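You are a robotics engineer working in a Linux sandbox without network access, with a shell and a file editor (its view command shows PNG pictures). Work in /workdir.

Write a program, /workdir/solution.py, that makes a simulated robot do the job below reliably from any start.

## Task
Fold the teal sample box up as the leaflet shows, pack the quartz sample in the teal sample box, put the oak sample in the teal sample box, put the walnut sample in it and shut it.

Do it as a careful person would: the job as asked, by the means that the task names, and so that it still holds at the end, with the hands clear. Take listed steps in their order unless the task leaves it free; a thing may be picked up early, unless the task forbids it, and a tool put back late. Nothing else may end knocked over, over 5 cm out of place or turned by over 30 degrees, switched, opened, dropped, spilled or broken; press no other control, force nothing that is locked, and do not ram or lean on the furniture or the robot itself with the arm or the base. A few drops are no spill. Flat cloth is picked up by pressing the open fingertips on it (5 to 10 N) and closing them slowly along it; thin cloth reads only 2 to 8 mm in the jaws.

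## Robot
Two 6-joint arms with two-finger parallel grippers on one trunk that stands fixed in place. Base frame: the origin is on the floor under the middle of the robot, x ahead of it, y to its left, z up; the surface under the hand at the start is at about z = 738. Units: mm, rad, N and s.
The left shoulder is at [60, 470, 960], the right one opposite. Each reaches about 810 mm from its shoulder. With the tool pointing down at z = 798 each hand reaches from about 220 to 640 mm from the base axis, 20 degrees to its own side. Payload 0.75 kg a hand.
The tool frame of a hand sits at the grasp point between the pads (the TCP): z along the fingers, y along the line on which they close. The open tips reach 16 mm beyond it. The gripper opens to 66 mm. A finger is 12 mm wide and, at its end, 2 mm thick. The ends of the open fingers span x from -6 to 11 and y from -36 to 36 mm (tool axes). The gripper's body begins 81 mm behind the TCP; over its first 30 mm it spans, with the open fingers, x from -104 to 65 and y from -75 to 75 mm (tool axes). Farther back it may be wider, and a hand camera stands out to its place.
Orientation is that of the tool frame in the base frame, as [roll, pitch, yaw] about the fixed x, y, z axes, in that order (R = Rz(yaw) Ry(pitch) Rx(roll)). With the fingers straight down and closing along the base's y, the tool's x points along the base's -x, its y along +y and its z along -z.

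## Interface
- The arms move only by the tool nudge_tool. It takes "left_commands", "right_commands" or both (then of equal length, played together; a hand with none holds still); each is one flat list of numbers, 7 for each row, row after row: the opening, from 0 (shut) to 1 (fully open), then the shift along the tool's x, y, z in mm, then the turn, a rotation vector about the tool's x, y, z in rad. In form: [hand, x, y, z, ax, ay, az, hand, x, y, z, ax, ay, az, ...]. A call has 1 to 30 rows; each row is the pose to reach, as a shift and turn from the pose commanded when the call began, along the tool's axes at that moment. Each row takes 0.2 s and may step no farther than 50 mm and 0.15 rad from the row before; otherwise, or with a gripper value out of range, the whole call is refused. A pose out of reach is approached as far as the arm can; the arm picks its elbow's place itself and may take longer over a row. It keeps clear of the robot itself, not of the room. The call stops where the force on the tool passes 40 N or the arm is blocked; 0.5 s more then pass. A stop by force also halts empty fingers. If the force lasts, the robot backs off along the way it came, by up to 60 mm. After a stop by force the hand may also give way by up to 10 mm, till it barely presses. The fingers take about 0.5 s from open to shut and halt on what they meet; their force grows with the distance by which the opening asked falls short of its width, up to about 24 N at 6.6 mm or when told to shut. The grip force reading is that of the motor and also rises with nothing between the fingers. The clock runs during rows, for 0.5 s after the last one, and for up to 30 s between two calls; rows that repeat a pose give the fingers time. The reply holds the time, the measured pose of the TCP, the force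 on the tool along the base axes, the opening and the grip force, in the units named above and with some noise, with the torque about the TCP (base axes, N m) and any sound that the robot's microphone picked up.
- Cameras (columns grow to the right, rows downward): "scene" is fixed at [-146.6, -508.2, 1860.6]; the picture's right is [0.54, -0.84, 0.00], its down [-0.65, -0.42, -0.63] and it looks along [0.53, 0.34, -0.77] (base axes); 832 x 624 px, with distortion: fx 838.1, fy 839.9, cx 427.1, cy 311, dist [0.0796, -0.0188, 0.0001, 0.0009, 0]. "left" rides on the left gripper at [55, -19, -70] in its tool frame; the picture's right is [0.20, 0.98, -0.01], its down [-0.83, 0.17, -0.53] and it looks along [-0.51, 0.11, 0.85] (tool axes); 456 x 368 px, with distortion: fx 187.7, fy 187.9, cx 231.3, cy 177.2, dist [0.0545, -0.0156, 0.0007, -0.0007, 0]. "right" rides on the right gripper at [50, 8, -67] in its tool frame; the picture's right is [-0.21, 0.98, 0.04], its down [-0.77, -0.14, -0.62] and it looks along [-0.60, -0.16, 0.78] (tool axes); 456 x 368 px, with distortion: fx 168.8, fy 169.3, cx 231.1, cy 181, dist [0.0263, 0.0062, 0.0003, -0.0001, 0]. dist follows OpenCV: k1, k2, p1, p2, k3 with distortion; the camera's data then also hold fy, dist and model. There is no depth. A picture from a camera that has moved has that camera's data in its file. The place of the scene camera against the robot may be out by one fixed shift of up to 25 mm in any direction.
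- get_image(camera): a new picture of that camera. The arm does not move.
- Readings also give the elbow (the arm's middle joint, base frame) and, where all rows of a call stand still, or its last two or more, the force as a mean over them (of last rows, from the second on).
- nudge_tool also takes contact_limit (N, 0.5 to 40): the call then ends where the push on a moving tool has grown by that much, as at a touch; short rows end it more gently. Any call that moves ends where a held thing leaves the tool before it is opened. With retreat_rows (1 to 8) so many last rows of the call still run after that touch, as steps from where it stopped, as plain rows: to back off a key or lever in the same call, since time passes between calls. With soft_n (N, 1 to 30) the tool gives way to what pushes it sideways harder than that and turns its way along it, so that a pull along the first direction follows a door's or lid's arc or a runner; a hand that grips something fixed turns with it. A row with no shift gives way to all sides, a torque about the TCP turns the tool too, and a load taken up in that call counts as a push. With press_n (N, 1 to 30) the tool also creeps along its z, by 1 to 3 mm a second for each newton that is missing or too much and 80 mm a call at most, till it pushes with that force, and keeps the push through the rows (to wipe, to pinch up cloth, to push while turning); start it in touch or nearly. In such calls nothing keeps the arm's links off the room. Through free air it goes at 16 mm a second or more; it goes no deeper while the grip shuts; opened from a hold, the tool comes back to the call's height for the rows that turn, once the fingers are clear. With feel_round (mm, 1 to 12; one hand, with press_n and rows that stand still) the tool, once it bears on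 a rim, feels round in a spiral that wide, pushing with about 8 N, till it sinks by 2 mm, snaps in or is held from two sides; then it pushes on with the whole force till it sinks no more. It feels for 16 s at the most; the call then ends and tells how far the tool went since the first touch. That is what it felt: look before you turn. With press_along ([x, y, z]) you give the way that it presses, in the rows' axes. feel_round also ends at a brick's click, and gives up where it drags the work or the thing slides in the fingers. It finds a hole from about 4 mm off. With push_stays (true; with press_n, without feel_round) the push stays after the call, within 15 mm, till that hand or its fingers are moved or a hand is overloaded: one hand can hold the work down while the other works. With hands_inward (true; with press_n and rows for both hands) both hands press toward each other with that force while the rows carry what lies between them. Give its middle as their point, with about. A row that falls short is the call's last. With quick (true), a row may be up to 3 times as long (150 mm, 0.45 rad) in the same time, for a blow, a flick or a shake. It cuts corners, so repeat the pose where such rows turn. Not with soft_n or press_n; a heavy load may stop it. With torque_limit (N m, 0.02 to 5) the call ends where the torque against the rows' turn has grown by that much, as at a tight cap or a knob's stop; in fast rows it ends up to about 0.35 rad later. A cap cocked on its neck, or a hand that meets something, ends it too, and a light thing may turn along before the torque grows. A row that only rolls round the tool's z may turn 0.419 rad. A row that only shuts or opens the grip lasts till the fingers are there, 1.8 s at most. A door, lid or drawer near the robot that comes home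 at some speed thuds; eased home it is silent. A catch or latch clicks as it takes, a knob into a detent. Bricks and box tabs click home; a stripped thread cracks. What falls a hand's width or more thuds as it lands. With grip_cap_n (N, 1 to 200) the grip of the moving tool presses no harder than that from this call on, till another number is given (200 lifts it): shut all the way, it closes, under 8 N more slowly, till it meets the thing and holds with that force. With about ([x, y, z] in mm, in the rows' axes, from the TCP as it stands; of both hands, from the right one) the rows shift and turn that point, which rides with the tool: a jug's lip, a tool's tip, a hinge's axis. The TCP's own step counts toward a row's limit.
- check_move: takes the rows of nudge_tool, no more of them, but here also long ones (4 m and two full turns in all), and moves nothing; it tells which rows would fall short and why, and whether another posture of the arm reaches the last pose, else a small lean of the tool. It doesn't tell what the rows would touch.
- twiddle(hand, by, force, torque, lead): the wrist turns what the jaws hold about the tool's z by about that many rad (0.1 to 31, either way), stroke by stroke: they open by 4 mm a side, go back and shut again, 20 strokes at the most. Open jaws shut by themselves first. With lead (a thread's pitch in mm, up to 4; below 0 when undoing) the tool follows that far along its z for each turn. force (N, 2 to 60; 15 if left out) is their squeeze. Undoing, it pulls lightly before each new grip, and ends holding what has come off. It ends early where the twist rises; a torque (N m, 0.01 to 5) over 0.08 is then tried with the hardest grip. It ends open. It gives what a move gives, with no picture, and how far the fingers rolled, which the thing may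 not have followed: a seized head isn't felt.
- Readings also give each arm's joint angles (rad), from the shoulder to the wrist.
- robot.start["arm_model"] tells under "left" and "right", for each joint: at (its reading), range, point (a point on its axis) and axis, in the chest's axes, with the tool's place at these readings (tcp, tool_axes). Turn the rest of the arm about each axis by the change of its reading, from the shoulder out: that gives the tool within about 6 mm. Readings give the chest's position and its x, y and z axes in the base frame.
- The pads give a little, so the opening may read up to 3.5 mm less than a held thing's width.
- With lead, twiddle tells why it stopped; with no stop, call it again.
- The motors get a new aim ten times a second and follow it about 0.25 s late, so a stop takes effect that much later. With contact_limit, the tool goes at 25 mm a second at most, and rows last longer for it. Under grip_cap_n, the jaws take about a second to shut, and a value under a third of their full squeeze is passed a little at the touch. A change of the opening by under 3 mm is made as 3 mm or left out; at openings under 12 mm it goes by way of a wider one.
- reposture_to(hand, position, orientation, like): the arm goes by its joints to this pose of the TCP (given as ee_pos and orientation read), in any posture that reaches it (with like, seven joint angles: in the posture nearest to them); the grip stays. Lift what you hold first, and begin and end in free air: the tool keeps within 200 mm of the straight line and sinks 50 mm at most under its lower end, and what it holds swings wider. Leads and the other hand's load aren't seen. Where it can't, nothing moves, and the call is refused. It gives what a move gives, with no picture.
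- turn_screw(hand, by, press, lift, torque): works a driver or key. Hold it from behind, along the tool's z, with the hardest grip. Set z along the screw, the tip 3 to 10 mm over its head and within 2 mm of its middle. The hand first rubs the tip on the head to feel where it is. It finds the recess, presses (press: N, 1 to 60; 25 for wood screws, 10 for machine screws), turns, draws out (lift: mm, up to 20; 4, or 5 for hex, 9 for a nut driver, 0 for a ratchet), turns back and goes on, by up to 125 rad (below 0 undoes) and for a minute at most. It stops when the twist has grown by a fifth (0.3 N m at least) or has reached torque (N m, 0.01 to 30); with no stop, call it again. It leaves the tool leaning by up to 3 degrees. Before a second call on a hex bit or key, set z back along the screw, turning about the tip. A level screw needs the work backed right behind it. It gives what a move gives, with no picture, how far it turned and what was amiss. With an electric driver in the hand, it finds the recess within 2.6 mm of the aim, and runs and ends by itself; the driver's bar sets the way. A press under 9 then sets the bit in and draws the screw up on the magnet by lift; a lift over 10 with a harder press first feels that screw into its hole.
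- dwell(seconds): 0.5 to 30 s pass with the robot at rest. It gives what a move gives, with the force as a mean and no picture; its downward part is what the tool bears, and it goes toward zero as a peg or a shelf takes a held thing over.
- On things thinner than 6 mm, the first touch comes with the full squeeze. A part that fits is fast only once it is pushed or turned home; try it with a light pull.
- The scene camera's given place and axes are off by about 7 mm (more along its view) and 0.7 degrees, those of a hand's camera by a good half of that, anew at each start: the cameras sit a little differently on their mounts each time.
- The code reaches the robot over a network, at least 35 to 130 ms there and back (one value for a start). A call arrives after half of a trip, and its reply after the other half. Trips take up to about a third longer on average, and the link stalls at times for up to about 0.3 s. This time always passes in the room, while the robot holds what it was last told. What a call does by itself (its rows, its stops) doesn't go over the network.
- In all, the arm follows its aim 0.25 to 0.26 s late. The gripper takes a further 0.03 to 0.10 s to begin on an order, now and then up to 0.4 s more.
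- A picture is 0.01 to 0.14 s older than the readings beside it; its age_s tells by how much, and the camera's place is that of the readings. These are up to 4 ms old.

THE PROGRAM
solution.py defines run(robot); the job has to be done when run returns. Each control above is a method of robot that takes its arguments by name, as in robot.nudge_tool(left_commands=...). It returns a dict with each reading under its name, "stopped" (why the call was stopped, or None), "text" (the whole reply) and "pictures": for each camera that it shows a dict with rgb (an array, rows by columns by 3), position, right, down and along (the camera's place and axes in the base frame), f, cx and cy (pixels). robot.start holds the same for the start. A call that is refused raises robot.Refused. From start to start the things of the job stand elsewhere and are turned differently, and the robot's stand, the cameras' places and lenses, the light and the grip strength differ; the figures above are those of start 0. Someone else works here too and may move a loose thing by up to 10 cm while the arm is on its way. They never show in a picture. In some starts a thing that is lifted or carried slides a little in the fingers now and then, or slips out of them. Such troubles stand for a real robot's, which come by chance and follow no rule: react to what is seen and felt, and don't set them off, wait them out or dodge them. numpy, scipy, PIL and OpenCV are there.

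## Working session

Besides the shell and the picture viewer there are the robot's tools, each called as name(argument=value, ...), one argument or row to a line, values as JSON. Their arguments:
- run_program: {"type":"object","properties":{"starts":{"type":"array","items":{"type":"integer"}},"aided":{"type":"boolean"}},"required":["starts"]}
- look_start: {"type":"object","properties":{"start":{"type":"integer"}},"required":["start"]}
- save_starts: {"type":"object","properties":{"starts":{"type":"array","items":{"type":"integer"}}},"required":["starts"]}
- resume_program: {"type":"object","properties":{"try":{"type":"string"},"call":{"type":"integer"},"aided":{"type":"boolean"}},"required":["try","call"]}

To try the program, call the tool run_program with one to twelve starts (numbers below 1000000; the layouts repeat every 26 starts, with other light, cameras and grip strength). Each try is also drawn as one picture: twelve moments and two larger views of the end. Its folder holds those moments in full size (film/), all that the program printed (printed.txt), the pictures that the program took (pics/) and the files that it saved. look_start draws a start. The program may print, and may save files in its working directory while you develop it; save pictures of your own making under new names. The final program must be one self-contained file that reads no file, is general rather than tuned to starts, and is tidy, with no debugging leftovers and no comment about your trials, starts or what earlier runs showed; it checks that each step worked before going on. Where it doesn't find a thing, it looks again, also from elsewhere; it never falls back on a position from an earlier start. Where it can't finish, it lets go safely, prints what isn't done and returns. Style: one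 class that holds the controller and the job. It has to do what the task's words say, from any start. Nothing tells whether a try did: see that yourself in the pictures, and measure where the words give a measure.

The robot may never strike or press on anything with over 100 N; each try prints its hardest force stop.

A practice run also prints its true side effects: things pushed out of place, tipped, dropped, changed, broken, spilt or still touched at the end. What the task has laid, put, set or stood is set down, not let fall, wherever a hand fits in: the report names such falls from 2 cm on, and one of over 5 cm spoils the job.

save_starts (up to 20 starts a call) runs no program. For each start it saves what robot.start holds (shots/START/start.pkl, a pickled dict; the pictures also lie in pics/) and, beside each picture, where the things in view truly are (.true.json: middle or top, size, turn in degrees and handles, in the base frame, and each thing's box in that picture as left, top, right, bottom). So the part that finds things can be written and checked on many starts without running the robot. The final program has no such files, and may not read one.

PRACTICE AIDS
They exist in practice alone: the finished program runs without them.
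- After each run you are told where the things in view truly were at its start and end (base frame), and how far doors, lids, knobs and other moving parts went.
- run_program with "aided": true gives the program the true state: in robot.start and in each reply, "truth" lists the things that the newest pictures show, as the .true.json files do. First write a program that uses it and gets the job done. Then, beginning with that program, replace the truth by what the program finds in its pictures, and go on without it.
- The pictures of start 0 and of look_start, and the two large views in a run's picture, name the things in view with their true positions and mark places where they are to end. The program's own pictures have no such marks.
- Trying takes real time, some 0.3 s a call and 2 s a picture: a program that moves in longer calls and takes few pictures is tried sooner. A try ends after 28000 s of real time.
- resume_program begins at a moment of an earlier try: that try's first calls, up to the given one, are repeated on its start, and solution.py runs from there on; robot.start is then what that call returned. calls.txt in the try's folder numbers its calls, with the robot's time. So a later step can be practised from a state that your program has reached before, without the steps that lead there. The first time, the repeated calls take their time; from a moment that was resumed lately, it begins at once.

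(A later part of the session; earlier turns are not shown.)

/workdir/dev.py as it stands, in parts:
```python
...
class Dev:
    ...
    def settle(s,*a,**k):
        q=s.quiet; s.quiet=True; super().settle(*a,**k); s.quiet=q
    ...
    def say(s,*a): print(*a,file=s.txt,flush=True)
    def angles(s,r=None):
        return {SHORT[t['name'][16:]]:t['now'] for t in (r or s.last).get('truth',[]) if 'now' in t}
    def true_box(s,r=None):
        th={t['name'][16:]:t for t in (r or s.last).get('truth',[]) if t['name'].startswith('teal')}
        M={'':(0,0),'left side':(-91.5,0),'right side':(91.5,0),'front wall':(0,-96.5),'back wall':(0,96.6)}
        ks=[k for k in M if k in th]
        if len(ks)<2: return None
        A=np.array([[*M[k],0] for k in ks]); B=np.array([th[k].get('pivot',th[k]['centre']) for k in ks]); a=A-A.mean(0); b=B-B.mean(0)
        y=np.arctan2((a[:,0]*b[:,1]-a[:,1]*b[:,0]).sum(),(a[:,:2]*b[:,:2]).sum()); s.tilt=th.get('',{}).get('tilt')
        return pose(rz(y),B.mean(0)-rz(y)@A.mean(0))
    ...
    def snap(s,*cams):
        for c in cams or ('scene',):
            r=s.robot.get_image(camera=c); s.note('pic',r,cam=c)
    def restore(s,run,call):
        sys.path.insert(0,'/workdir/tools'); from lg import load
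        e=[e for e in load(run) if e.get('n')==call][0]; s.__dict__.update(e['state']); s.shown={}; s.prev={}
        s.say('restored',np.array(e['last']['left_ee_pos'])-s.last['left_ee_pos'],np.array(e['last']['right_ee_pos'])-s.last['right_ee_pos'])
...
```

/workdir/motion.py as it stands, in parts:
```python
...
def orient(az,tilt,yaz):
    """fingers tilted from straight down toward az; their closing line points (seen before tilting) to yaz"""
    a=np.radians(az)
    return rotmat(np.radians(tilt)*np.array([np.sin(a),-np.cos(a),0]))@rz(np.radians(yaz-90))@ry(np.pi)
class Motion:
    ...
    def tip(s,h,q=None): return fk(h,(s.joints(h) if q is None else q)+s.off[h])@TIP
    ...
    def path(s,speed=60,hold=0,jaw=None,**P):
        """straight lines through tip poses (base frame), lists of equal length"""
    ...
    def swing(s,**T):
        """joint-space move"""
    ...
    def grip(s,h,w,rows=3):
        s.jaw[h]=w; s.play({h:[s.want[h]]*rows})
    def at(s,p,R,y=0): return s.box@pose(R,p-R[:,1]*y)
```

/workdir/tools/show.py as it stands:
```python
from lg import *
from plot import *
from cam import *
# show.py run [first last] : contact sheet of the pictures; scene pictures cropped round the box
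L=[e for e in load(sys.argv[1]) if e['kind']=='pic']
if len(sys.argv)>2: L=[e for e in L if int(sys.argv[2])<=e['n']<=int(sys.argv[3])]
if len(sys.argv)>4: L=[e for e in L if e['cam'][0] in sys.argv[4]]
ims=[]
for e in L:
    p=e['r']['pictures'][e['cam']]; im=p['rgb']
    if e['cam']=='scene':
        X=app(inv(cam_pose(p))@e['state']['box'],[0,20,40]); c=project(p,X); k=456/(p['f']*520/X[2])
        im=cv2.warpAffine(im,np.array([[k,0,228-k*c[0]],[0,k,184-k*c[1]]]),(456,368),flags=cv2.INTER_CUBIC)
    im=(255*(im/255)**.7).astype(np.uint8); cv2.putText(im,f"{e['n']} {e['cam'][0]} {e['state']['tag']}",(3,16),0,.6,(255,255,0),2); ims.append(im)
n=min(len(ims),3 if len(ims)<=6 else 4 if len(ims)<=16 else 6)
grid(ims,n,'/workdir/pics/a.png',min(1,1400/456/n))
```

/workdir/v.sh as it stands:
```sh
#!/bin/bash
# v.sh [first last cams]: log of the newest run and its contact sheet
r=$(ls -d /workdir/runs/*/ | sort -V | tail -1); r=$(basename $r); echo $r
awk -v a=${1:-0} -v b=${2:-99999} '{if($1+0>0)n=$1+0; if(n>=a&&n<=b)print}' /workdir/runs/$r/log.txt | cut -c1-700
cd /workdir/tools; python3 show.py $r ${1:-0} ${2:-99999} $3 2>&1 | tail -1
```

resume_program(
  try="012_start1",
  call=23,
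  aided=true,
)

```text
start 1: the program ran to its end; ended at 53 s after 23 calls; force stops 0; side effects: sample box is still touched; picture: runs/014_start1/film.png
truly, at the start (base frame, mm): teal sample box middle [433.0, 4.0, 744.0], turned 10.0 degrees; quartz sample middle [353.0, -285.0, 752.0], turned 177.0 degrees; teal sample box inside top [433.0, 6.0, 745.0], turned 10.0 degrees; oak sample middle [490.0, -388.0, 752.0], turned 115.0 degrees; walnut sample middle [369.0, -420.0, 752.0], turned -111.0 degrees; teal sample box left side middle [317.0, -16.0, 744.0], turned to 0.0 degrees (shut 90.0, open 0.0); teal sample box left back ear middle [296.0, 104.0, 744.0], turned to 0.0 degrees (shut 90.0, open 0.0); teal sample box back wall middle [412.0, 125.0, 744.0], turned to -0.0 degrees (shut 90.0, open 0.0); teal sample box left front ear middle [339.0, -137.0, 744.0], turned to -0.0 degrees (shut 90.0, open 0.0); teal sample box front wall middle [454.0, -116.0, 744.0], turned to -0.0 degrees (shut 90.0, open 0.0); teal sample box right side middle [548.0, 25.0, 744.0], turned to 0.0 degrees (shut 90.0, open 0.0); teal sample box wall top middle [459.0, -145.0, 744.0], turned to -0.0 degrees (shut 90.0, open 0.0); teal sample box right back ear middle [527.0, 144.0, 744.0], turned to 0.0 degrees (shut 90.0, open 0.0); teal sample box left lid wing middle [285.0, 225.0, 744.0], turned to 0.0 degrees (shut 90.0, open 0.0); teal sample box lid middle [391.0, 240.0, 744.0], turned to 0.0 degrees (shut 90.0, open 0.0); teal sample box inner wall middle [464.0, -173.0, 744.0], turned to 0.0 degrees (shut 90.0, open 0.0)
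truly, at the end (base frame, mm): teal sample box middle [435.0, 3.0, 744.0], turned 10.0 degrees; quartz sample middle [353.0, -285.0, 752.0], turned 177.0 degrees; teal sample box inside top [434.0, 5.0, 745.0], turned 10.0 degrees; oak sample middle [490.0, -388.0, 752.0], turned 115.0 degrees; walnut sample middle [369.0, -420.0, 752.0], turned -111.0 degrees; teal sample box left side middle [319.0, -18.0, 744.0], turned to 0.6 degrees (shut 90.0, open 0.0); teal sample box back wall middle [413.0, 123.0, 744.0], turned to 0.0 degrees (shut 90.0, open 0.0); teal sample box left front ear middle [341.0, -138.0, 744.0], turned to 0.0 degrees (shut 90.0, open 0.0); teal sample box left back ear middle [298.0, 102.0, 744.0], turned to 0.0 degrees (shut 90.0, open 0.0); teal sample box front wall middle [456.0, -118.0, 744.0], turned to 0.0 degrees (shut 90.0, open 0.0); teal sample box right side middle [550.0, 24.0, 744.0], turned to 0.0 degrees (shut 90.0, open 0.0); teal sample box wall top middle [461.0, -146.0, 744.0], turned to -0.0 degrees (shut 90.0, open 0.0); teal sample box right back ear middle [528.0, 143.0, 744.0], turned to 0.0 degrees (shut 90.0, open 0.0); teal sample box inner wall middle [466.0, -174.0, 744.0], turned to -0.0 degrees (shut 90.0, open 0.0); teal sample box right front ear middle [571.0, -97.0, 744.0], turned to 0.0 degrees (shut 90.0, open 0.0); teal sample box lid middle [392.0, 238.0, 744.0], turned to -0.0 degrees (shut 90.0, open 0.0)
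truly, parts that move: teal sample box left side turns from 90 (shut) to 0 (open) degrees: 0 at the start, 0 to 4.8 on the way, 0.6 at the end; teal sample box left back ear turns from 90 (shut) to 0 (open) degrees: 0 at the start, 0 to 0 on the way, 0 at the end; teal sample box back wall turns from 90 (shut) to 0 (open) degrees: -0 at the start, -0 to -0 on the way, 0 at the end; teal sample box left front ear turns from 90 (shut) to 0 (open) degrees: -0 at the start, -0 to -0 on the way, 0 at the end; teal sample box front wall turns from 90 (shut) to 0 (open) degrees: -0 at the start, -0 to -0 on the way, 0 at the end; teal sample box right side turns from 90 (shut) to 0 (open) degrees: 0 at the start, 0 to 0 on the way, 0 at the end; teal sample box wall top turns from 90 (shut) to 0 (open) degrees: -0 at the start, -0 to -0 on the way, -0 at the end; teal sample box right back ear turns from 90 (shut) to 0 (open) degrees: 0 at the start, 0 to 0 on the way, 0 at the end
```

```bash
cd /workdir; ./v.sh
```

```text
014_start1
restored [-0.1  0.   0.1] [-0.1  0.1 -0.1]
turn [ 3.3  3.2 -1.2] {'left': array([ 0.8,  0.7,  1.7,  1.5,  0.3, -1.8]), 'right': array([ 1.1,  0.6,  1.6, -0.3,  0.7,  2.6])}
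29 (-150, 2, 0) [-150.3  -20.9    2.1] [-4.7 -5.9  3.5] 0.0 [ 1.2 -1.4  0. ]
30 (-148, -2.5, 0) [-147.9  -20.6   -2.2] [-4.5 -5.   3.2] 0.0 [ 1.2 -1.4  0. ]
31 (-143, -2.5, 0) [-143.8  -21.9   -2.7] [-6.4 -7.5  6.6] 0.0 [ 1.2 -1.4  0. ]
32 (-143, -2.5, 4) [-140.1  -21.5   -2.1] [-7.5 -4.8  3.1] 0.0 [ 1.2 -1.4  0. ]
33 (-143, -2.5, 8) [-139.8  -21.3   -2.2] [-10.6  -4.6   1.9] -0.0 [ 1.2 -1.4  0. ]
35 (-143, -1.5, 8) [-139.8  -21.3   -2.3] [-7.5 -2.4 -3.5] 0.0 [ 1.2 -1.4  0. ]
36 (-143, -0.5, 8) [-139.7  -21.2   -2.3] [-4.5  2.  -4.5] 0.0 [ 1.4 -1.4  0. ]
37 (-143, 0.5, 8) [-139.7  -21.2   -2.3] [-5.3 -1.1 -5.3] 0.0 [ 1.4 -1.4  0. ]
38 (-143, 1.5, 8) [-139.7  -21.2   -2.2] [-4.6  0.4 -7.1] 0.2 [ 1.6 -1.5  0. ]
39 (-143, 2.5, 8) [-139.7  -21.2   -2.2] [-5.1  0.7 -6.5] 0.2 [ 1.8 -1.5  0. ]
40 (-143, 3.5, 8) [-139.6  -21.4   -1.2] [-4.1  1.1 -6.3] 1.3 [ 1.8 -1.5  0. ]
41 (-143, 5, 8) [-139.9  -21.6    0.4] [-5.4  1.2 -7.5] 3.2 [ 1.8 -1.5  0. ]
42 (-143, 7, 8) [-139.6  -21.5    1.9] [-4.4  0.8 -7.8] 4.8 [ 1.8 -1.5  0. ]
43 (-143, 9, 8) [-124.1  -28.5   10.2] [ 0.7 -0.  -4.7] 0.6 [ 1.8 -1.5  0. ]
44 (-143, 12, 8) [-124.2  -28.5   12.7] [ 0.6  0.8 -5.2] 0.6 [ 1.8 -1.5  0. ]
```

```bash
cd /workdir
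cat > solution.py <<'E'
import sys; sys.path.insert(0,'/workdir')
from dev import *
@guarded
def run(s):
    s.restore('012',23); at=s.at; s.quiet=True; s.box=s.true_box()
    R=rx(.5)@orient(0,15,0); f=lambda *p:at(np.array(p),R,-34)
    s.path(right=f(-130,-60,80))
    R=orient(90,40,90)
    s.swing(right=f(-120,-165,60)); s.path(right=f(-120,-165,10)); s.settle('right'); s.snap('right')
    def go(x,y,z,F,speed=20):
        s.force['right']=s.box[:3,:3]@[0,F,0]; s.path(right=f(x,y,z),speed=speed); A=s.angles()
        s.say(s.calls,(x,y,z,F),app(inv(s.box)@s.tip('right'),[0,-34,0]),s.box[:3,:3].T@s.last['right_ft_force'],A.get('Ls'),A.get('Lfe'),(inv(s.box)@s.true_box())[:3,3])
    for a in [(-159,2,0),(-157,-2.,0),(-153,-2.,0),(-153,-2.,4),(-153,1,4),(-153,4,4),(-153,8,4),(-152,14,3),(-150,20,1),(-140,18,0),(-125,12,0),(-110,8,0),(-100,8,0),(-100,14,0)]: go(-120,*a)
    s.snap('scene','right')
    for a in [(-125,-90,14,0),(-130,-80,16,0),(-130,-75,22,0)]: go(*a)
    s.snap('scene','right')
E
```

```text
(no output)
```

resume_program(
  try="012_start1",
  call=23,
  aided=true,
)

```text
start 1: the program ran to its end; ended at 63 s after 27 calls; force stops 0; side effects: sample box is still touched; picture: runs/015_start1/film.png
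truly, at the start (base frame, mm): teal sample box middle [433.0, 4.0, 744.0], turned 10.0 degrees; quartz sample middle [353.0, -285.0, 752.0], turned 177.0 degrees; teal sample box inside top [433.0, 6.0, 745.0], turned 10.0 degrees; oak sample middle [490.0, -388.0, 752.0], turned 115.0 degrees; walnut sample middle [369.0, -420.0, 752.0], turned -111.0 degrees; teal sample box left side middle [317.0, -16.0, 744.0], turned to 0.0 degrees (shut 90.0, open 0.0); teal sample box left back ear middle [296.0, 104.0, 744.0], turned to 0.0 degrees (shut 90.0, open 0.0); teal sample box back wall middle [412.0, 125.0, 744.0], turned to -0.0 degrees (shut 90.0, open 0.0); teal sample box left front ear middle [339.0, -137.0, 744.0], turned to -0.0 degrees (shut 90.0, open 0.0); teal sample box front wall middle [454.0, -116.0, 744.0], turned to -0.0 degrees (shut 90.0, open 0.0); teal sample box right side middle [548.0, 25.0, 744.0], turned to 0.0 degrees (shut 90.0, open 0.0); teal sample box wall top middle [459.0, -145.0, 744.0], turned to -0.0 degrees (shut 90.0, open 0.0); teal sample box right back ear middle [527.0, 144.0, 744.0], turned to 0.0 degrees (shut 90.0, open 0.0); teal sample box left lid wing middle [285.0, 225.0, 744.0], turned to 0.0 degrees (shut 90.0, open 0.0); teal sample box lid middle [391.0, 240.0, 744.0], turned to 0.0 degrees (shut 90.0, open 0.0); teal sample box inner wall middle [464.0, -173.0, 744.0], turned to 0.0 degrees (shut 90.0, open 0.0)
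truly, at the end (base frame, mm): teal sample box middle [435.0, 3.0, 744.0], turned 10.0 degrees; quartz sample middle [353.0, -285.0, 752.0], turned 177.0 degrees; teal sample box inside top [434.0, 4.0, 745.0], turned 10.0 degrees; oak sample middle [490.0, -388.0, 752.0], turned 115.0 degrees; walnut sample middle [369.0, -420.0, 752.0], turned -111.0 degrees; teal sample box left side middle [319.0, -18.0, 744.0], turned to 0.0 degrees (shut 90.0, open 0.0); teal sample box left front ear middle [341.0, -139.0, 744.0], turned to 1.0 degrees (shut 90.0, open 0.0); teal sample box back wall middle [413.0, 123.0, 744.0], turned to 0.0 degrees (shut 90.0, open 0.0); teal sample box left back ear middle [298.0, 102.0, 744.0], turned to 0.0 degrees (shut 90.0, open 0.0); teal sample box right side middle [550.0, 23.0, 744.0], turned to 0.0 degrees (shut 90.0, open 0.0); teal sample box front wall middle [456.0, -118.0, 744.0], turned to 0.0 degrees (shut 90.0, open 0.0); teal sample box right back ear middle [528.0, 143.0, 744.0], turned to 0.0 degrees (shut 90.0, open 0.0); teal sample box wall top middle [461.0, -146.0, 744.0], turned to -0.0 degrees (shut 90.0, open 0.0); teal sample box inner wall middle [466.0, -174.0, 744.0], turned to -0.0 degrees (shut 90.0, open 0.0); teal sample box right front ear middle [571.0, -97.0, 744.0], turned to 0.0 degrees (shut 90.0, open 0.0); teal sample box lid middle [392.0, 238.0, 744.0], turned to -0.0 degrees (shut 90.0, open 0.0)
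truly, parts that move: teal sample box left side turns from 90 (shut) to 0 (open) degrees: 0 at the start, 0 to 0 on the way, 0 at the end; teal sample box left back ear turns from 90 (shut) to 0 (open) degrees: 0 at the start, 0 to 0 on the way, 0 at the end; teal sample box back wall turns from 90 (shut) to 0 (open) degrees: -0 at the start, -0 to -0 on the way, 0 at the end; teal sample box left front ear turns from 90 (shut) to 0 (open) degrees: -0 at the start, -0 to 2.7 on the way, 1 at the end; teal sample box front wall turns from 90 (shut) to 0 (open) degrees: -0 at the start, -0 to -0 on the way, 0 at the end; teal sample box right side turns from 90 (shut) to 0 (open) degrees: 0 at the start, 0 to 0 on the way, 0 at the end; teal sample box wall top turns from 90 (shut) to 0 (open) degrees: -0 at the start, -0 to -0 on the way, -0 at the end; teal sample box right back ear turns from 90 (shut) to 0 (open) degrees: 0 at the start, 0 to 0 on the way, 0 at the end
```

```bash
cd /workdir; ./v.sh
```

```text
015_start1
restored [-0.1  0.   0.1] [-0.1  0.1 -0.1]
30 (-120, -159, 2, 0) [-119.2 -159.1    2.6] [-4.  -2.2  2.5] 0.0 0.0 [0. 0. 0.]
31 (-120, -157, -2.0, 0) [-117.4 -156.1    0.1] [-2.3 -1.2  3.6] 0.0 0.0 [0. 0. 0.]
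32 (-120, -153, -2.0, 0) [-118.3 -153.5   -1.6] [-3.1 -1.4  3.6] 0.0 -0.0 [0. 0. 0.]
33 (-120, -153, -2.0, 4) [-118.2 -153.3   -1.7] [-1.4 -4.3  0.9] 0.0 0.1 [0. 0. 0.]
34 (-120, -153, 1, 4) [-120.1 -153.5    1.2] [ 6.3 -1.5 -5.8] 0.0 2.7 [0. 0. 0.]
35 (-120, -153, 4, 4) [-126.  -146.1    5. ] [ 4.3  1.7 -6.7] 0.0 1.0 [0. 0. 0.]
36 (-120, -153, 8, 4) [-126.8 -146.4    8.9] [ 3.8  0.8 -6.1] 0.0 1.0 [0. 0. 0.]
37 (-120, -152, 14, 3) [-126.5 -145.8   14.8] [ 3.   1.5 -5.9] 0.0 1.0 [0. 0. 0.]
38 (-120, -150, 20, 1) [-124.4 -146.6   20.2] [ 1.4  0.7 -4.7] 0.0 1.0 [0. 0. 0.]
39 (-120, -140, 18, 0) [-119.9 -139.8   17.9] [-4.7 -2.8  3. ] 0.0 1.0 [0. 0. 0.]
40 (-120, -125, 12, 0) [-119.8 -126.3   11.1] [-4.5 -2.6  3.4] 0.0 1.0 [0. 0. 0.]
41 (-120, -110, 8, 0) [-120.  -110.9    7.6] [-4.  -1.9  3.6] 0.0 1.0 [0. 0. 0.]
42 (-120, -100, 8, 0) [-119.9 -100.1    7.4] [-4.8 -2.8  2.8] 0.0 1.0 [0. 0. 0.]
43 (-120, -100, 14, 0) [-121.3 -100.7   12.1] [ 6.4  4.8 -5.5] 0.0 1.0 [0. 0. 0.]
46 (-125, -90, 14, 0) [-124.5  -90.4   14. ] [-3.6 -2.8  0.6] 0.0 1.0 [0. 0. 0.]
47 (-130, -80, 16, 0) [-129.2  -80.1   15.3] [ 0.4  1.  -3. ] 0.0 1.0 [0. 0. 0.]
48 (-130, -75, 22, 0) [-131.6  -76.    19.1] [ 1.2 -0.6 -6. ] 0.0 1.0 [0. 0. 0.]
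```

View /workdir/pics/a.png

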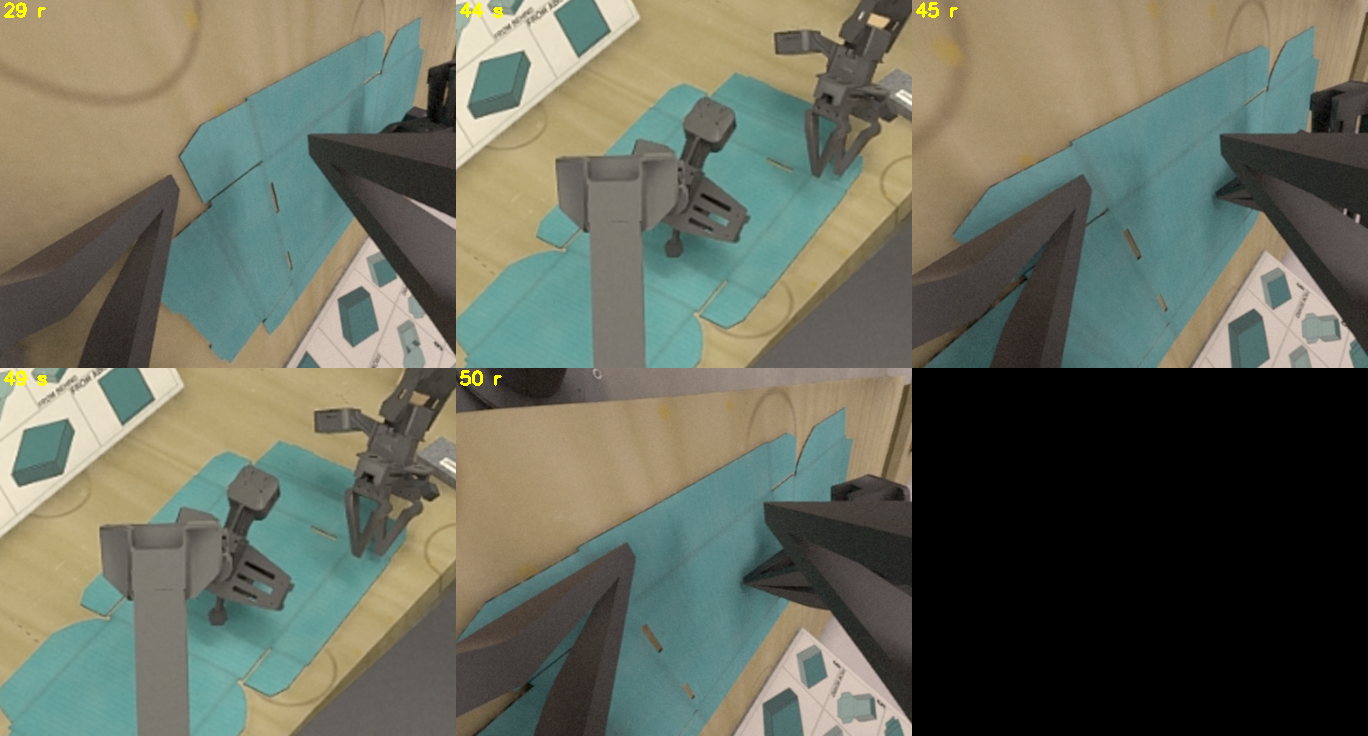

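```bash
cd /workdir; cat > solution.py <<'E'
import sys; sys.path.insert(0,'/workdir')
from dev import *
@guarded
def run(s):
    s.restore('015',48); at=s.at; s.quiet=True
    RL=orient(-80,42,0)
    s.force['left']=np.zeros(3); s.path(left=[at([-20,20,20],RL),at([-70,40,20],RL),at([-70,40,3],RL)],speed=40)
    s.force['left']=np.array([0,0,-24]); s.grip('left',0,1)
    for tilt,F,D in ((40,9,0),(40,9,8),(25,9,8),(48,9,8),(35,13,12)):
        s.snap('scene'); s.box=s.true_box()
        R=orient(90,tilt,90); f=lambda *p:at(np.array(p),R,-34); s.force['right']=np.zeros(3)
        s.path(right=f(-115,-163,10)); s.settle('right'); s.say(tilt,F,D)
        def go(x,y,z,F,D=0,speed=20):
            s.force['right']=s.box[:3,:3]@[0,F,-D]; s.path(right=f(x,y,z),speed=speed); A=s.angles()
            s.say(s.calls,(y,z,F,D),app(inv(s.box)@s.tip('right'),[0,-34,0]),(s.box[:3,:3].T@s.last['right_ft_force']).round(),A.get('Lfe'))
        s.path(right=[f(-115,-158,2),f(-115,-157,-2),f(-115,-153,-2)],speed=20)
        for a in [(-153,-2.,3,0),(-153,-2.,3,D),(-153,-2.,F,D),(-153,0,F),(-153,3,F),(-153,7,F),(-152,14,F/2),(-145,16,0)]: go(-115,*a)
        if s.angles().get('Lfe',0)>10: break
    s.snap('scene','right')
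E
```

```text
(no output)
```

resume_program(
  try="015_start1",
  call=48,
  aided=true,
)

```text
start 1: the program ran to its end; ended at 127 s after 70 calls; force stops 0; side effects: sample box is still touched; picture: runs/016_start1/film.png
truly, at the start (base frame, mm): teal sample box middle [433.0, 4.0, 744.0], turned 10.0 degrees; quartz sample middle [353.0, -285.0, 752.0], turned 177.0 degrees; teal sample box inside top [433.0, 6.0, 745.0], turned 10.0 degrees; oak sample middle [490.0, -388.0, 752.0], turned 115.0 degrees; walnut sample middle [369.0, -420.0, 752.0], turned -111.0 degrees; teal sample box left side middle [317.0, -16.0, 744.0], turned to 0.0 degrees (shut 90.0, open 0.0); teal sample box left back ear middle [296.0, 104.0, 744.0], turned to 0.0 degrees (shut 90.0, open 0.0); teal sample box back wall middle [412.0, 125.0, 744.0], turned to -0.0 degrees (shut 90.0, open 0.0); teal sample box left front ear middle [339.0, -137.0, 744.0], turned to -0.0 degrees (shut 90.0, open 0.0); teal sample box front wall middle [454.0, -116.0, 744.0], turned to -0.0 degrees (shut 90.0, open 0.0); teal sample box right side middle [548.0, 25.0, 744.0], turned to 0.0 degrees (shut 90.0, open 0.0); teal sample box wall top middle [459.0, -145.0, 744.0], turned to -0.0 degrees (shut 90.0, open 0.0); teal sample box right back ear middle [527.0, 144.0, 744.0], turned to 0.0 degrees (shut 90.0, open 0.0); teal sample box left lid wing middle [285.0, 225.0, 744.0], turned to 0.0 degrees (shut 90.0, open 0.0); teal sample box lid middle [391.0, 240.0, 744.0], turned to 0.0 degrees (shut 90.0, open 0.0); teal sample box inner wall middle [464.0, -173.0, 744.0], turned to 0.0 degrees (shut 90.0, open 0.0)
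truly, at the end (base frame, mm): teal sample box middle [435.0, 2.0, 744.0], turned 9.0 degrees; quartz sample middle [353.0, -285.0, 752.0], turned 177.0 degrees; teal sample box inside top [434.0, 4.0, 745.0], turned 9.0 degrees; oak sample middle [490.0, -388.0, 752.0], turned 115.0 degrees; walnut sample middle [369.0, -420.0, 752.0], turned -111.0 degrees; teal sample box left front ear middle [339.0, -138.0, 744.0], turned to 0.1 degrees (shut 90.0, open 0.0); teal sample box left side middle [319.0, -17.0, 744.0], turned to 0.0 degrees (shut 90.0, open 0.0); teal sample box left back ear middle [299.0, 103.0, 744.0], turned to 0.0 degrees (shut 90.0, open 0.0); teal sample box back wall middle [415.0, 123.0, 744.0], turned to 0.0 degrees (shut 90.0, open 0.0); teal sample box front wall middle [455.0, -118.0, 744.0], turned to 0.0 degrees (shut 90.0, open 0.0); teal sample box wall top middle [459.0, -147.0, 744.0], turned to -0.0 degrees (shut 90.0, open 0.0); teal sample box inner wall middle [464.0, -175.0, 744.0], turned to -0.0 degrees (shut 90.0, open 0.0); teal sample box right side middle [550.0, 22.0, 744.0], turned to 0.0 degrees (shut 90.0, open 0.0); teal sample box left lid wing middle [289.0, 224.0, 744.0], turned to 0.0 degrees (shut 90.0, open 0.0); teal sample box right back ear middle [530.0, 142.0, 744.0], turned to 0.0 degrees (shut 90.0, open 0.0); teal sample box lid middle [395.0, 238.0, 744.0], turned to -0.0 degrees (shut 90.0, open 0.0)
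truly, parts that move: teal sample box left side turns from 90 (shut) to 0 (open) degrees: 0 at the start, 0 to 0.2 on the way, 0 at the end; teal sample box left back ear turns from 90 (shut) to 0 (open) degrees: 0 at the start, 0 to 0 on the way, 0 at the end; teal sample box back wall turns from 90 (shut) to 0 (open) degrees: -0 at the start, -0 to -0 on the way, 0 at the end; teal sample box left front ear turns from 90 (shut) to 0 (open) degrees: -0 at the start, -0 to 12.4 on the way, 0.1 at the end; teal sample box front wall turns from 90 (shut) to 0 (open) degrees: -0 at the start, -0 to -0 on the way, 0 at the end; teal sample box right side turns from 90 (shut) to 0 (open) degrees: 0 at the start, 0 to 0 on the way, 0 at the end; teal sample box wall top turns from 90 (shut) to 0 (open) degrees: -0 at the start, -0 to -0 on the way, -0 at the end; teal sample box right back ear turns from 90 (shut) to 0 (open) degrees: 0 at the start, 0 to 0 on the way, 0 at the end
```

```bash
cd /workdir; ./v.sh; tail -2 runs/015*/calls.txt
```

```text
016_start1
restored [0. 0. 0.] [0.1 0.2 0. ]
40 9 0
54 (-153, -2.0, 3, 0) [-114.1 -153.1   -1.7] [-5. -4.  2.] 1.1
55 (-153, -2.0, 3, 0) [-114.1 -153.1   -1.6] [-3. -4.  1.] 1.1
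56 (-153, -2.0, 9, 0) [-114.  -152.9   -0.8] [-2. -9.  2.] 1.9
57 (-153, 0, 9, 0) [-114.2 -152.6    0.9] [ 5. -8. -6.] 3.3
58 (-153, 3, 9, 0) [-114.2 -152.4    4.3] [ 7. -5. -6.] 6.7
59 (-153, 7, 9, 0) [-114.5 -151.6   10. ] [ 7. -5. -6.] 12.4
60 (-152, 14, 4.5, 0) [-121.7 -143.    14.9] [ 6.  3. -6.] 0.1
61 (-145, 16, 0, 0) [-114.9 -145.    16.5] [-1. -2. -4.] 0.1
40 9 8
67 (-153, -2.0, 3, 0) [-110.  -154.1   -0.6] [-1. -6.  3.] 0.2
68 (-153, -2.0, 3, 8) [-110.1 -154.5   -2.1] [ 2. -3. 10.] -0.0
69 (-153, -2.0, 9, 8) [-110.1 -154.4   -2. ] [-1. -7. 10.] -0.0
70 (-153, 0, 9, 0) [-112.6 -154.1   -0.7] [ 6. -8. -7.] 1.2
71 (-153, 3, 9, 0) [-112.4 -153.8    4.4] [ 7. -6. -6.] 6.0
72 (-153, 7, 9, 0) [-112.5 -152.7   10.2] [ 7. -6. -6.] 11.3
73 (-152, 14, 4.5, 0) [-121.4 -142.    16.1] [ 6.  3. -6.] 0.0
74 (-145, 16, 0, 0) [-114.  -145.8   16.2] [-1. -1. -4.] 0.0
25 9 8
79 (-153, -2.0, 3, 0) [-115.3 -154.2   -1.7] [-5. -5.  2.] 0.2
80 (-153, -2.0, 3, 8) [-115.3 -154.4   -2.1] [-3. -4. 10.] -0.0
81 (-153, -2.0, 9, 8) [-115.1 -154.3   -2.1] [ -4. -11.  12.] 0.0
82 (-153, 0, 9, 0) [-115.3 -154.1   -2.1] [ 3. -5. -5.] 0.1
83 (-153, 3, 9, 0) [-115.1 -154.     0.1] [ 6. -4. -6.] 2.2
84 (-153, 7, 9, 0) [-115.3 -153.6    6.3] [ 4. -5. -5.] 8.1
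85 (-152, 14, 4.5, 0) [-121.3 -145.9   12.2] [ 0.  0. -5.] 0.0
86 (-145, 16, 0, 0) [-115.2 -145.3   15.4] [-6. -4.  2.] 0.0
48 9 8
94 (-153, -2.0, 3, 0) [-113.5 -154.    -1.6] [-3. -6.  2.] 0.0
95 (-153, -2.0, 3, 8) [-112.5 -154.5   -2. ] [ 1. -3. 12.] 0.0
96 (-153, -2.0, 9, 8) [-112.3 -154.2   -1.7] [ 2. -7. 10.] 0.0
97 (-153, 0, 9, 0) [-114.1 -153.5    2.2] [ 5. -7. -7.] 3.9
98 (-153, 3, 9, 0) [-114.  -153.1    5.9] [ 6. -7. -6.] 7.3
99 (-153, 7, 9, 0) [-126.4 -136.    12.6] [ 6.  1. -6.] 0.0
100 (-152, 14, 4.5, 0) [-121.3 -141.9   17.5] [ 5.  2. -6.] 0.0
101 (-145, 16, 0, 0) [-114.4 -145.    16.5] [-1. -0. -5.] 0.0
35 13 12
109 (-153, -2.0, 3, 0) [-113.3 -154.1   -1.7] [-2. -4.  2.] -0.0
110 (-153, -2.0, 3, 12) [-113.2 -154.5   -2. ] [-4. -6. 19.] -0.0
111 (-153, -2.0, 13, 12) [-113.2 -154.2   -1.7] [ -2. -10.  12.] 0.0
112 (-153, 0, 13, 0) [-114.5 -153.3    0.8] [  4. -11.  -5.] 2.5
113 (-153, 3, 13, 0) [-114.6 -153.     3.6] [  7. -11.  -6.] 5.3
114 (-153, 7, 13, 0) [-114.6 -152.5    7.4] [  7. -10.  -4.] 9.1
115 (-152, 14, 6.5, 0) [-120.7 -144.2   14.4] [ 3.  2. -6.] 0.1
116 (-145, 16, 0, 0) [-113.9 -145.    15.6] [-1. -1. -3.] 0.1
49 62.8 s get_image
50 62.9 s get_image
```

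```bash
cd /workdir
cat > solution.py <<'E'
import sys; sys.path.insert(0,'/workdir')
from dev import *
@guarded
def run(s):
    s.restore('016',61); at=s.at; s.quiet=True
    for tilt,F,co in ((20,9,0),(12,9,0),(25,9,.8),(15,13,.5)):
        s.snap('scene'); s.box=s.true_box()
        f=lambda *p,a=0:at(np.array(p),orient(90,tilt-co*a,90),-34); s.force['right']=np.zeros(3)
        s.path(right=f(-115,-163,10)); s.settle('right'); s.say(tilt,F,co)
        s.path(right=[f(-115,-158,2),f(-115,-157,-2),f(-115,-154,-2)],speed=20); o=''
        for a in [0,0,4,8,12,16,20,25,30,35,40,45,50]:
            t=np.radians(a); s.force['right']=s.box[:3,:3]@[0,np.cos(t),-np.sin(t)]*F
            s.path(right=f(-115,-93-61*np.cos(t),-2+61*np.sin(t),a=a),speed=20); A=s.angles(); b=np.radians(A['Lfe'])
            p=app(inv(s.true_box())@s.tip('right'),[0,-34,0])-[0,-93,0]; p=rx(b)@p
            s.say(s.calls,a,p,(s.box[:3,:3].T@s.last['right_ft_force']).round(),A['Lfe'],A['Ls'])
            if a>6 and A['Lfe']<a/2: break
        else: break
        if A['Lfe']>3: break
    s.snap('scene','right')
E
```

```text
(no output)
```

resume_program(
  try="016_start1",
  call=61,
  aided=true,
)

```text
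start 1: the program ran to its end; ended at 94 s after 18 calls; force stops 0; side effects: sample box is still touched; sample box left front ear is still touched; picture: runs/017_start1/film.png
truly, at the start (base frame, mm): teal sample box middle [433.0, 4.0, 744.0], turned 10.0 degrees; quartz sample middle [353.0, -285.0, 752.0], turned 177.0 degrees; teal sample box inside top [433.0, 6.0, 745.0], turned 10.0 degrees; oak sample middle [490.0, -388.0, 752.0], turned 115.0 degrees; walnut sample middle [369.0, -420.0, 752.0], turned -111.0 degrees; teal sample box left side middle [317.0, -16.0, 744.0], turned to 0.0 degrees (shut 90.0, open 0.0); teal sample box left back ear middle [296.0, 104.0, 744.0], turned to 0.0 degrees (shut 90.0, open 0.0); teal sample box back wall middle [412.0, 125.0, 744.0], turned to -0.0 degrees (shut 90.0, open 0.0); teal sample box left front ear middle [339.0, -137.0, 744.0], turned to -0.0 degrees (shut 90.0, open 0.0); teal sample box front wall middle [454.0, -116.0, 744.0], turned to -0.0 degrees (shut 90.0, open 0.0); teal sample box right side middle [548.0, 25.0, 744.0], turned to 0.0 degrees (shut 90.0, open 0.0); teal sample box wall top middle [459.0, -145.0, 744.0], turned to -0.0 degrees (shut 90.0, open 0.0); teal sample box right back ear middle [527.0, 144.0, 744.0], turned to 0.0 degrees (shut 90.0, open 0.0); teal sample box left lid wing middle [285.0, 225.0, 744.0], turned to 0.0 degrees (shut 90.0, open 0.0); teal sample box lid middle [391.0, 240.0, 744.0], turned to 0.0 degrees (shut 90.0, open 0.0); teal sample box inner wall middle [464.0, -173.0, 744.0], turned to 0.0 degrees (shut 90.0, open 0.0)
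truly, at the end (base frame, mm): teal sample box middle [435.0, 3.0, 744.0], turned 10.0 degrees; quartz sample middle [353.0, -285.0, 752.0], turned 177.0 degrees; teal sample box inside top [434.0, 4.0, 745.0], turned 10.0 degrees; oak sample middle [490.0, -388.0, 752.0], turned 115.0 degrees; walnut sample middle [369.0, -420.0, 752.0], turned -111.0 degrees; teal sample box left front ear middle [339.0, -129.0, 765.0], turned to 46.3 degrees (shut 90.0, open 0.0); teal sample box left side middle [319.0, -17.0, 744.0], turned to -0.0 degrees (shut 90.0, open 0.0); teal sample box left back ear middle [298.0, 103.0, 744.0], turned to 0.0 degrees (shut 90.0, open 0.0); teal sample box back wall middle [414.0, 123.0, 744.0], turned to 0.0 degrees (shut 90.0, open 0.0); teal sample box front wall middle [456.0, -118.0, 744.0], turned to 0.0 degrees (shut 90.0, open 0.0); teal sample box wall top middle [461.0, -146.0, 744.0], turned to -0.0 degrees (shut 90.0, open 0.0); teal sample box inner wall middle [466.0, -174.0, 744.0], turned to -0.0 degrees (shut 90.0, open 0.0); teal sample box right side middle [550.0, 23.0, 744.0], turned to 0.0 degrees (shut 90.0, open 0.0); teal sample box left lid wing middle [287.0, 223.0, 744.0], turned to 0.0 degrees (shut 90.0, open 0.0); teal sample box right back ear middle [529.0, 143.0, 744.0], turned to 0.0 degrees (shut 90.0, open 0.0); teal sample box lid middle [394.0, 238.0, 744.0], turned to -0.0 degrees (shut 90.0, open 0.0)
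truly, parts that move: teal sample box left side turns from 90 (shut) to 0 (open) degrees: 0 at the start, 0 to 0.1 on the way, -0 at the end; teal sample box left back ear turns from 90 (shut) to 0 (open) degrees: 0 at the start, 0 to 0 on the way, 0 at the end; teal sample box back wall turns from 90 (shut) to 0 (open) degrees: -0 at the start, -0 to -0 on the way, 0 at the end; teal sample box left front ear turns from 90 (shut) to 0 (open) degrees: -0 at the start, -0 to 46.3 on the way, 46.3 at the end; teal sample box front wall turns from 90 (shut) to 0 (open) degrees: -0 at the start, -0 to -0 on the way, 0 at the end; teal sample box right side turns from 90 (shut) to 0 (open) degrees: 0 at the start, 0 to 0 on the way, 0 at the end; teal sample box wall top turns from 90 (shut) to 0 (open) degrees: -0 at the start, -0 to -0 on the way, -0 at the end; teal sample box right back ear turns from 90 (shut) to 0 (open) degrees: 0 at the start, 0 to 0 on the way, 0 at the end
```

```bash
cd /workdir; ./v.sh
```

```text
017_start1
restored [-0.1  0.   0.1] [ 0.1 -0.1  0. ]
20 9 0
65 0 [-117.   -61.2   -1.9] [ -7. -14.   7.] -0.0 0.0
66 0 [-117.   -61.1   -1.9] [ -8. -13.   7.] -0.0 0.0
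67 4 [-117.3  -61.1   -2.1] [ 2. -7. -6.] 0.7 0.1
68 8 [-117.2  -60.9   -2.2] [ 3. -8. -6.] 4.6 0.1
69 12 [-117.   -60.7   -2.2] [ 1. -7. -5.] 8.1 0.1
70 16 [-117.8  -60.6   -2.4] [ 0. -8. -5.] 12.5 0.0
71 20 [-117.4  -60.4   -2.1] [-1. -7. -4.] 17.2 0.0
72 25 [-117.3  -60.    -2.4] [-1. -6. -4.] 21.4 0.0
73 30 [-117.4  -59.8   -2.3] [-0. -6. -3.] 26.6 0.0
74 35 [-117.7  -59.8   -2.6] [-2. -6. -2.] 32.6 -0.0
75 40 [-117.7  -59.7   -2.5] [ 1. -5. -2.] 37.3 -0.0
76 45 [-117.5  -59.3   -2.3] [ 1. -5. -2.] 41.2 -0.0
77 50 [-117.4  -59.3   -2.2] [ 2. -5. -3.] 45.9 -0.0
```

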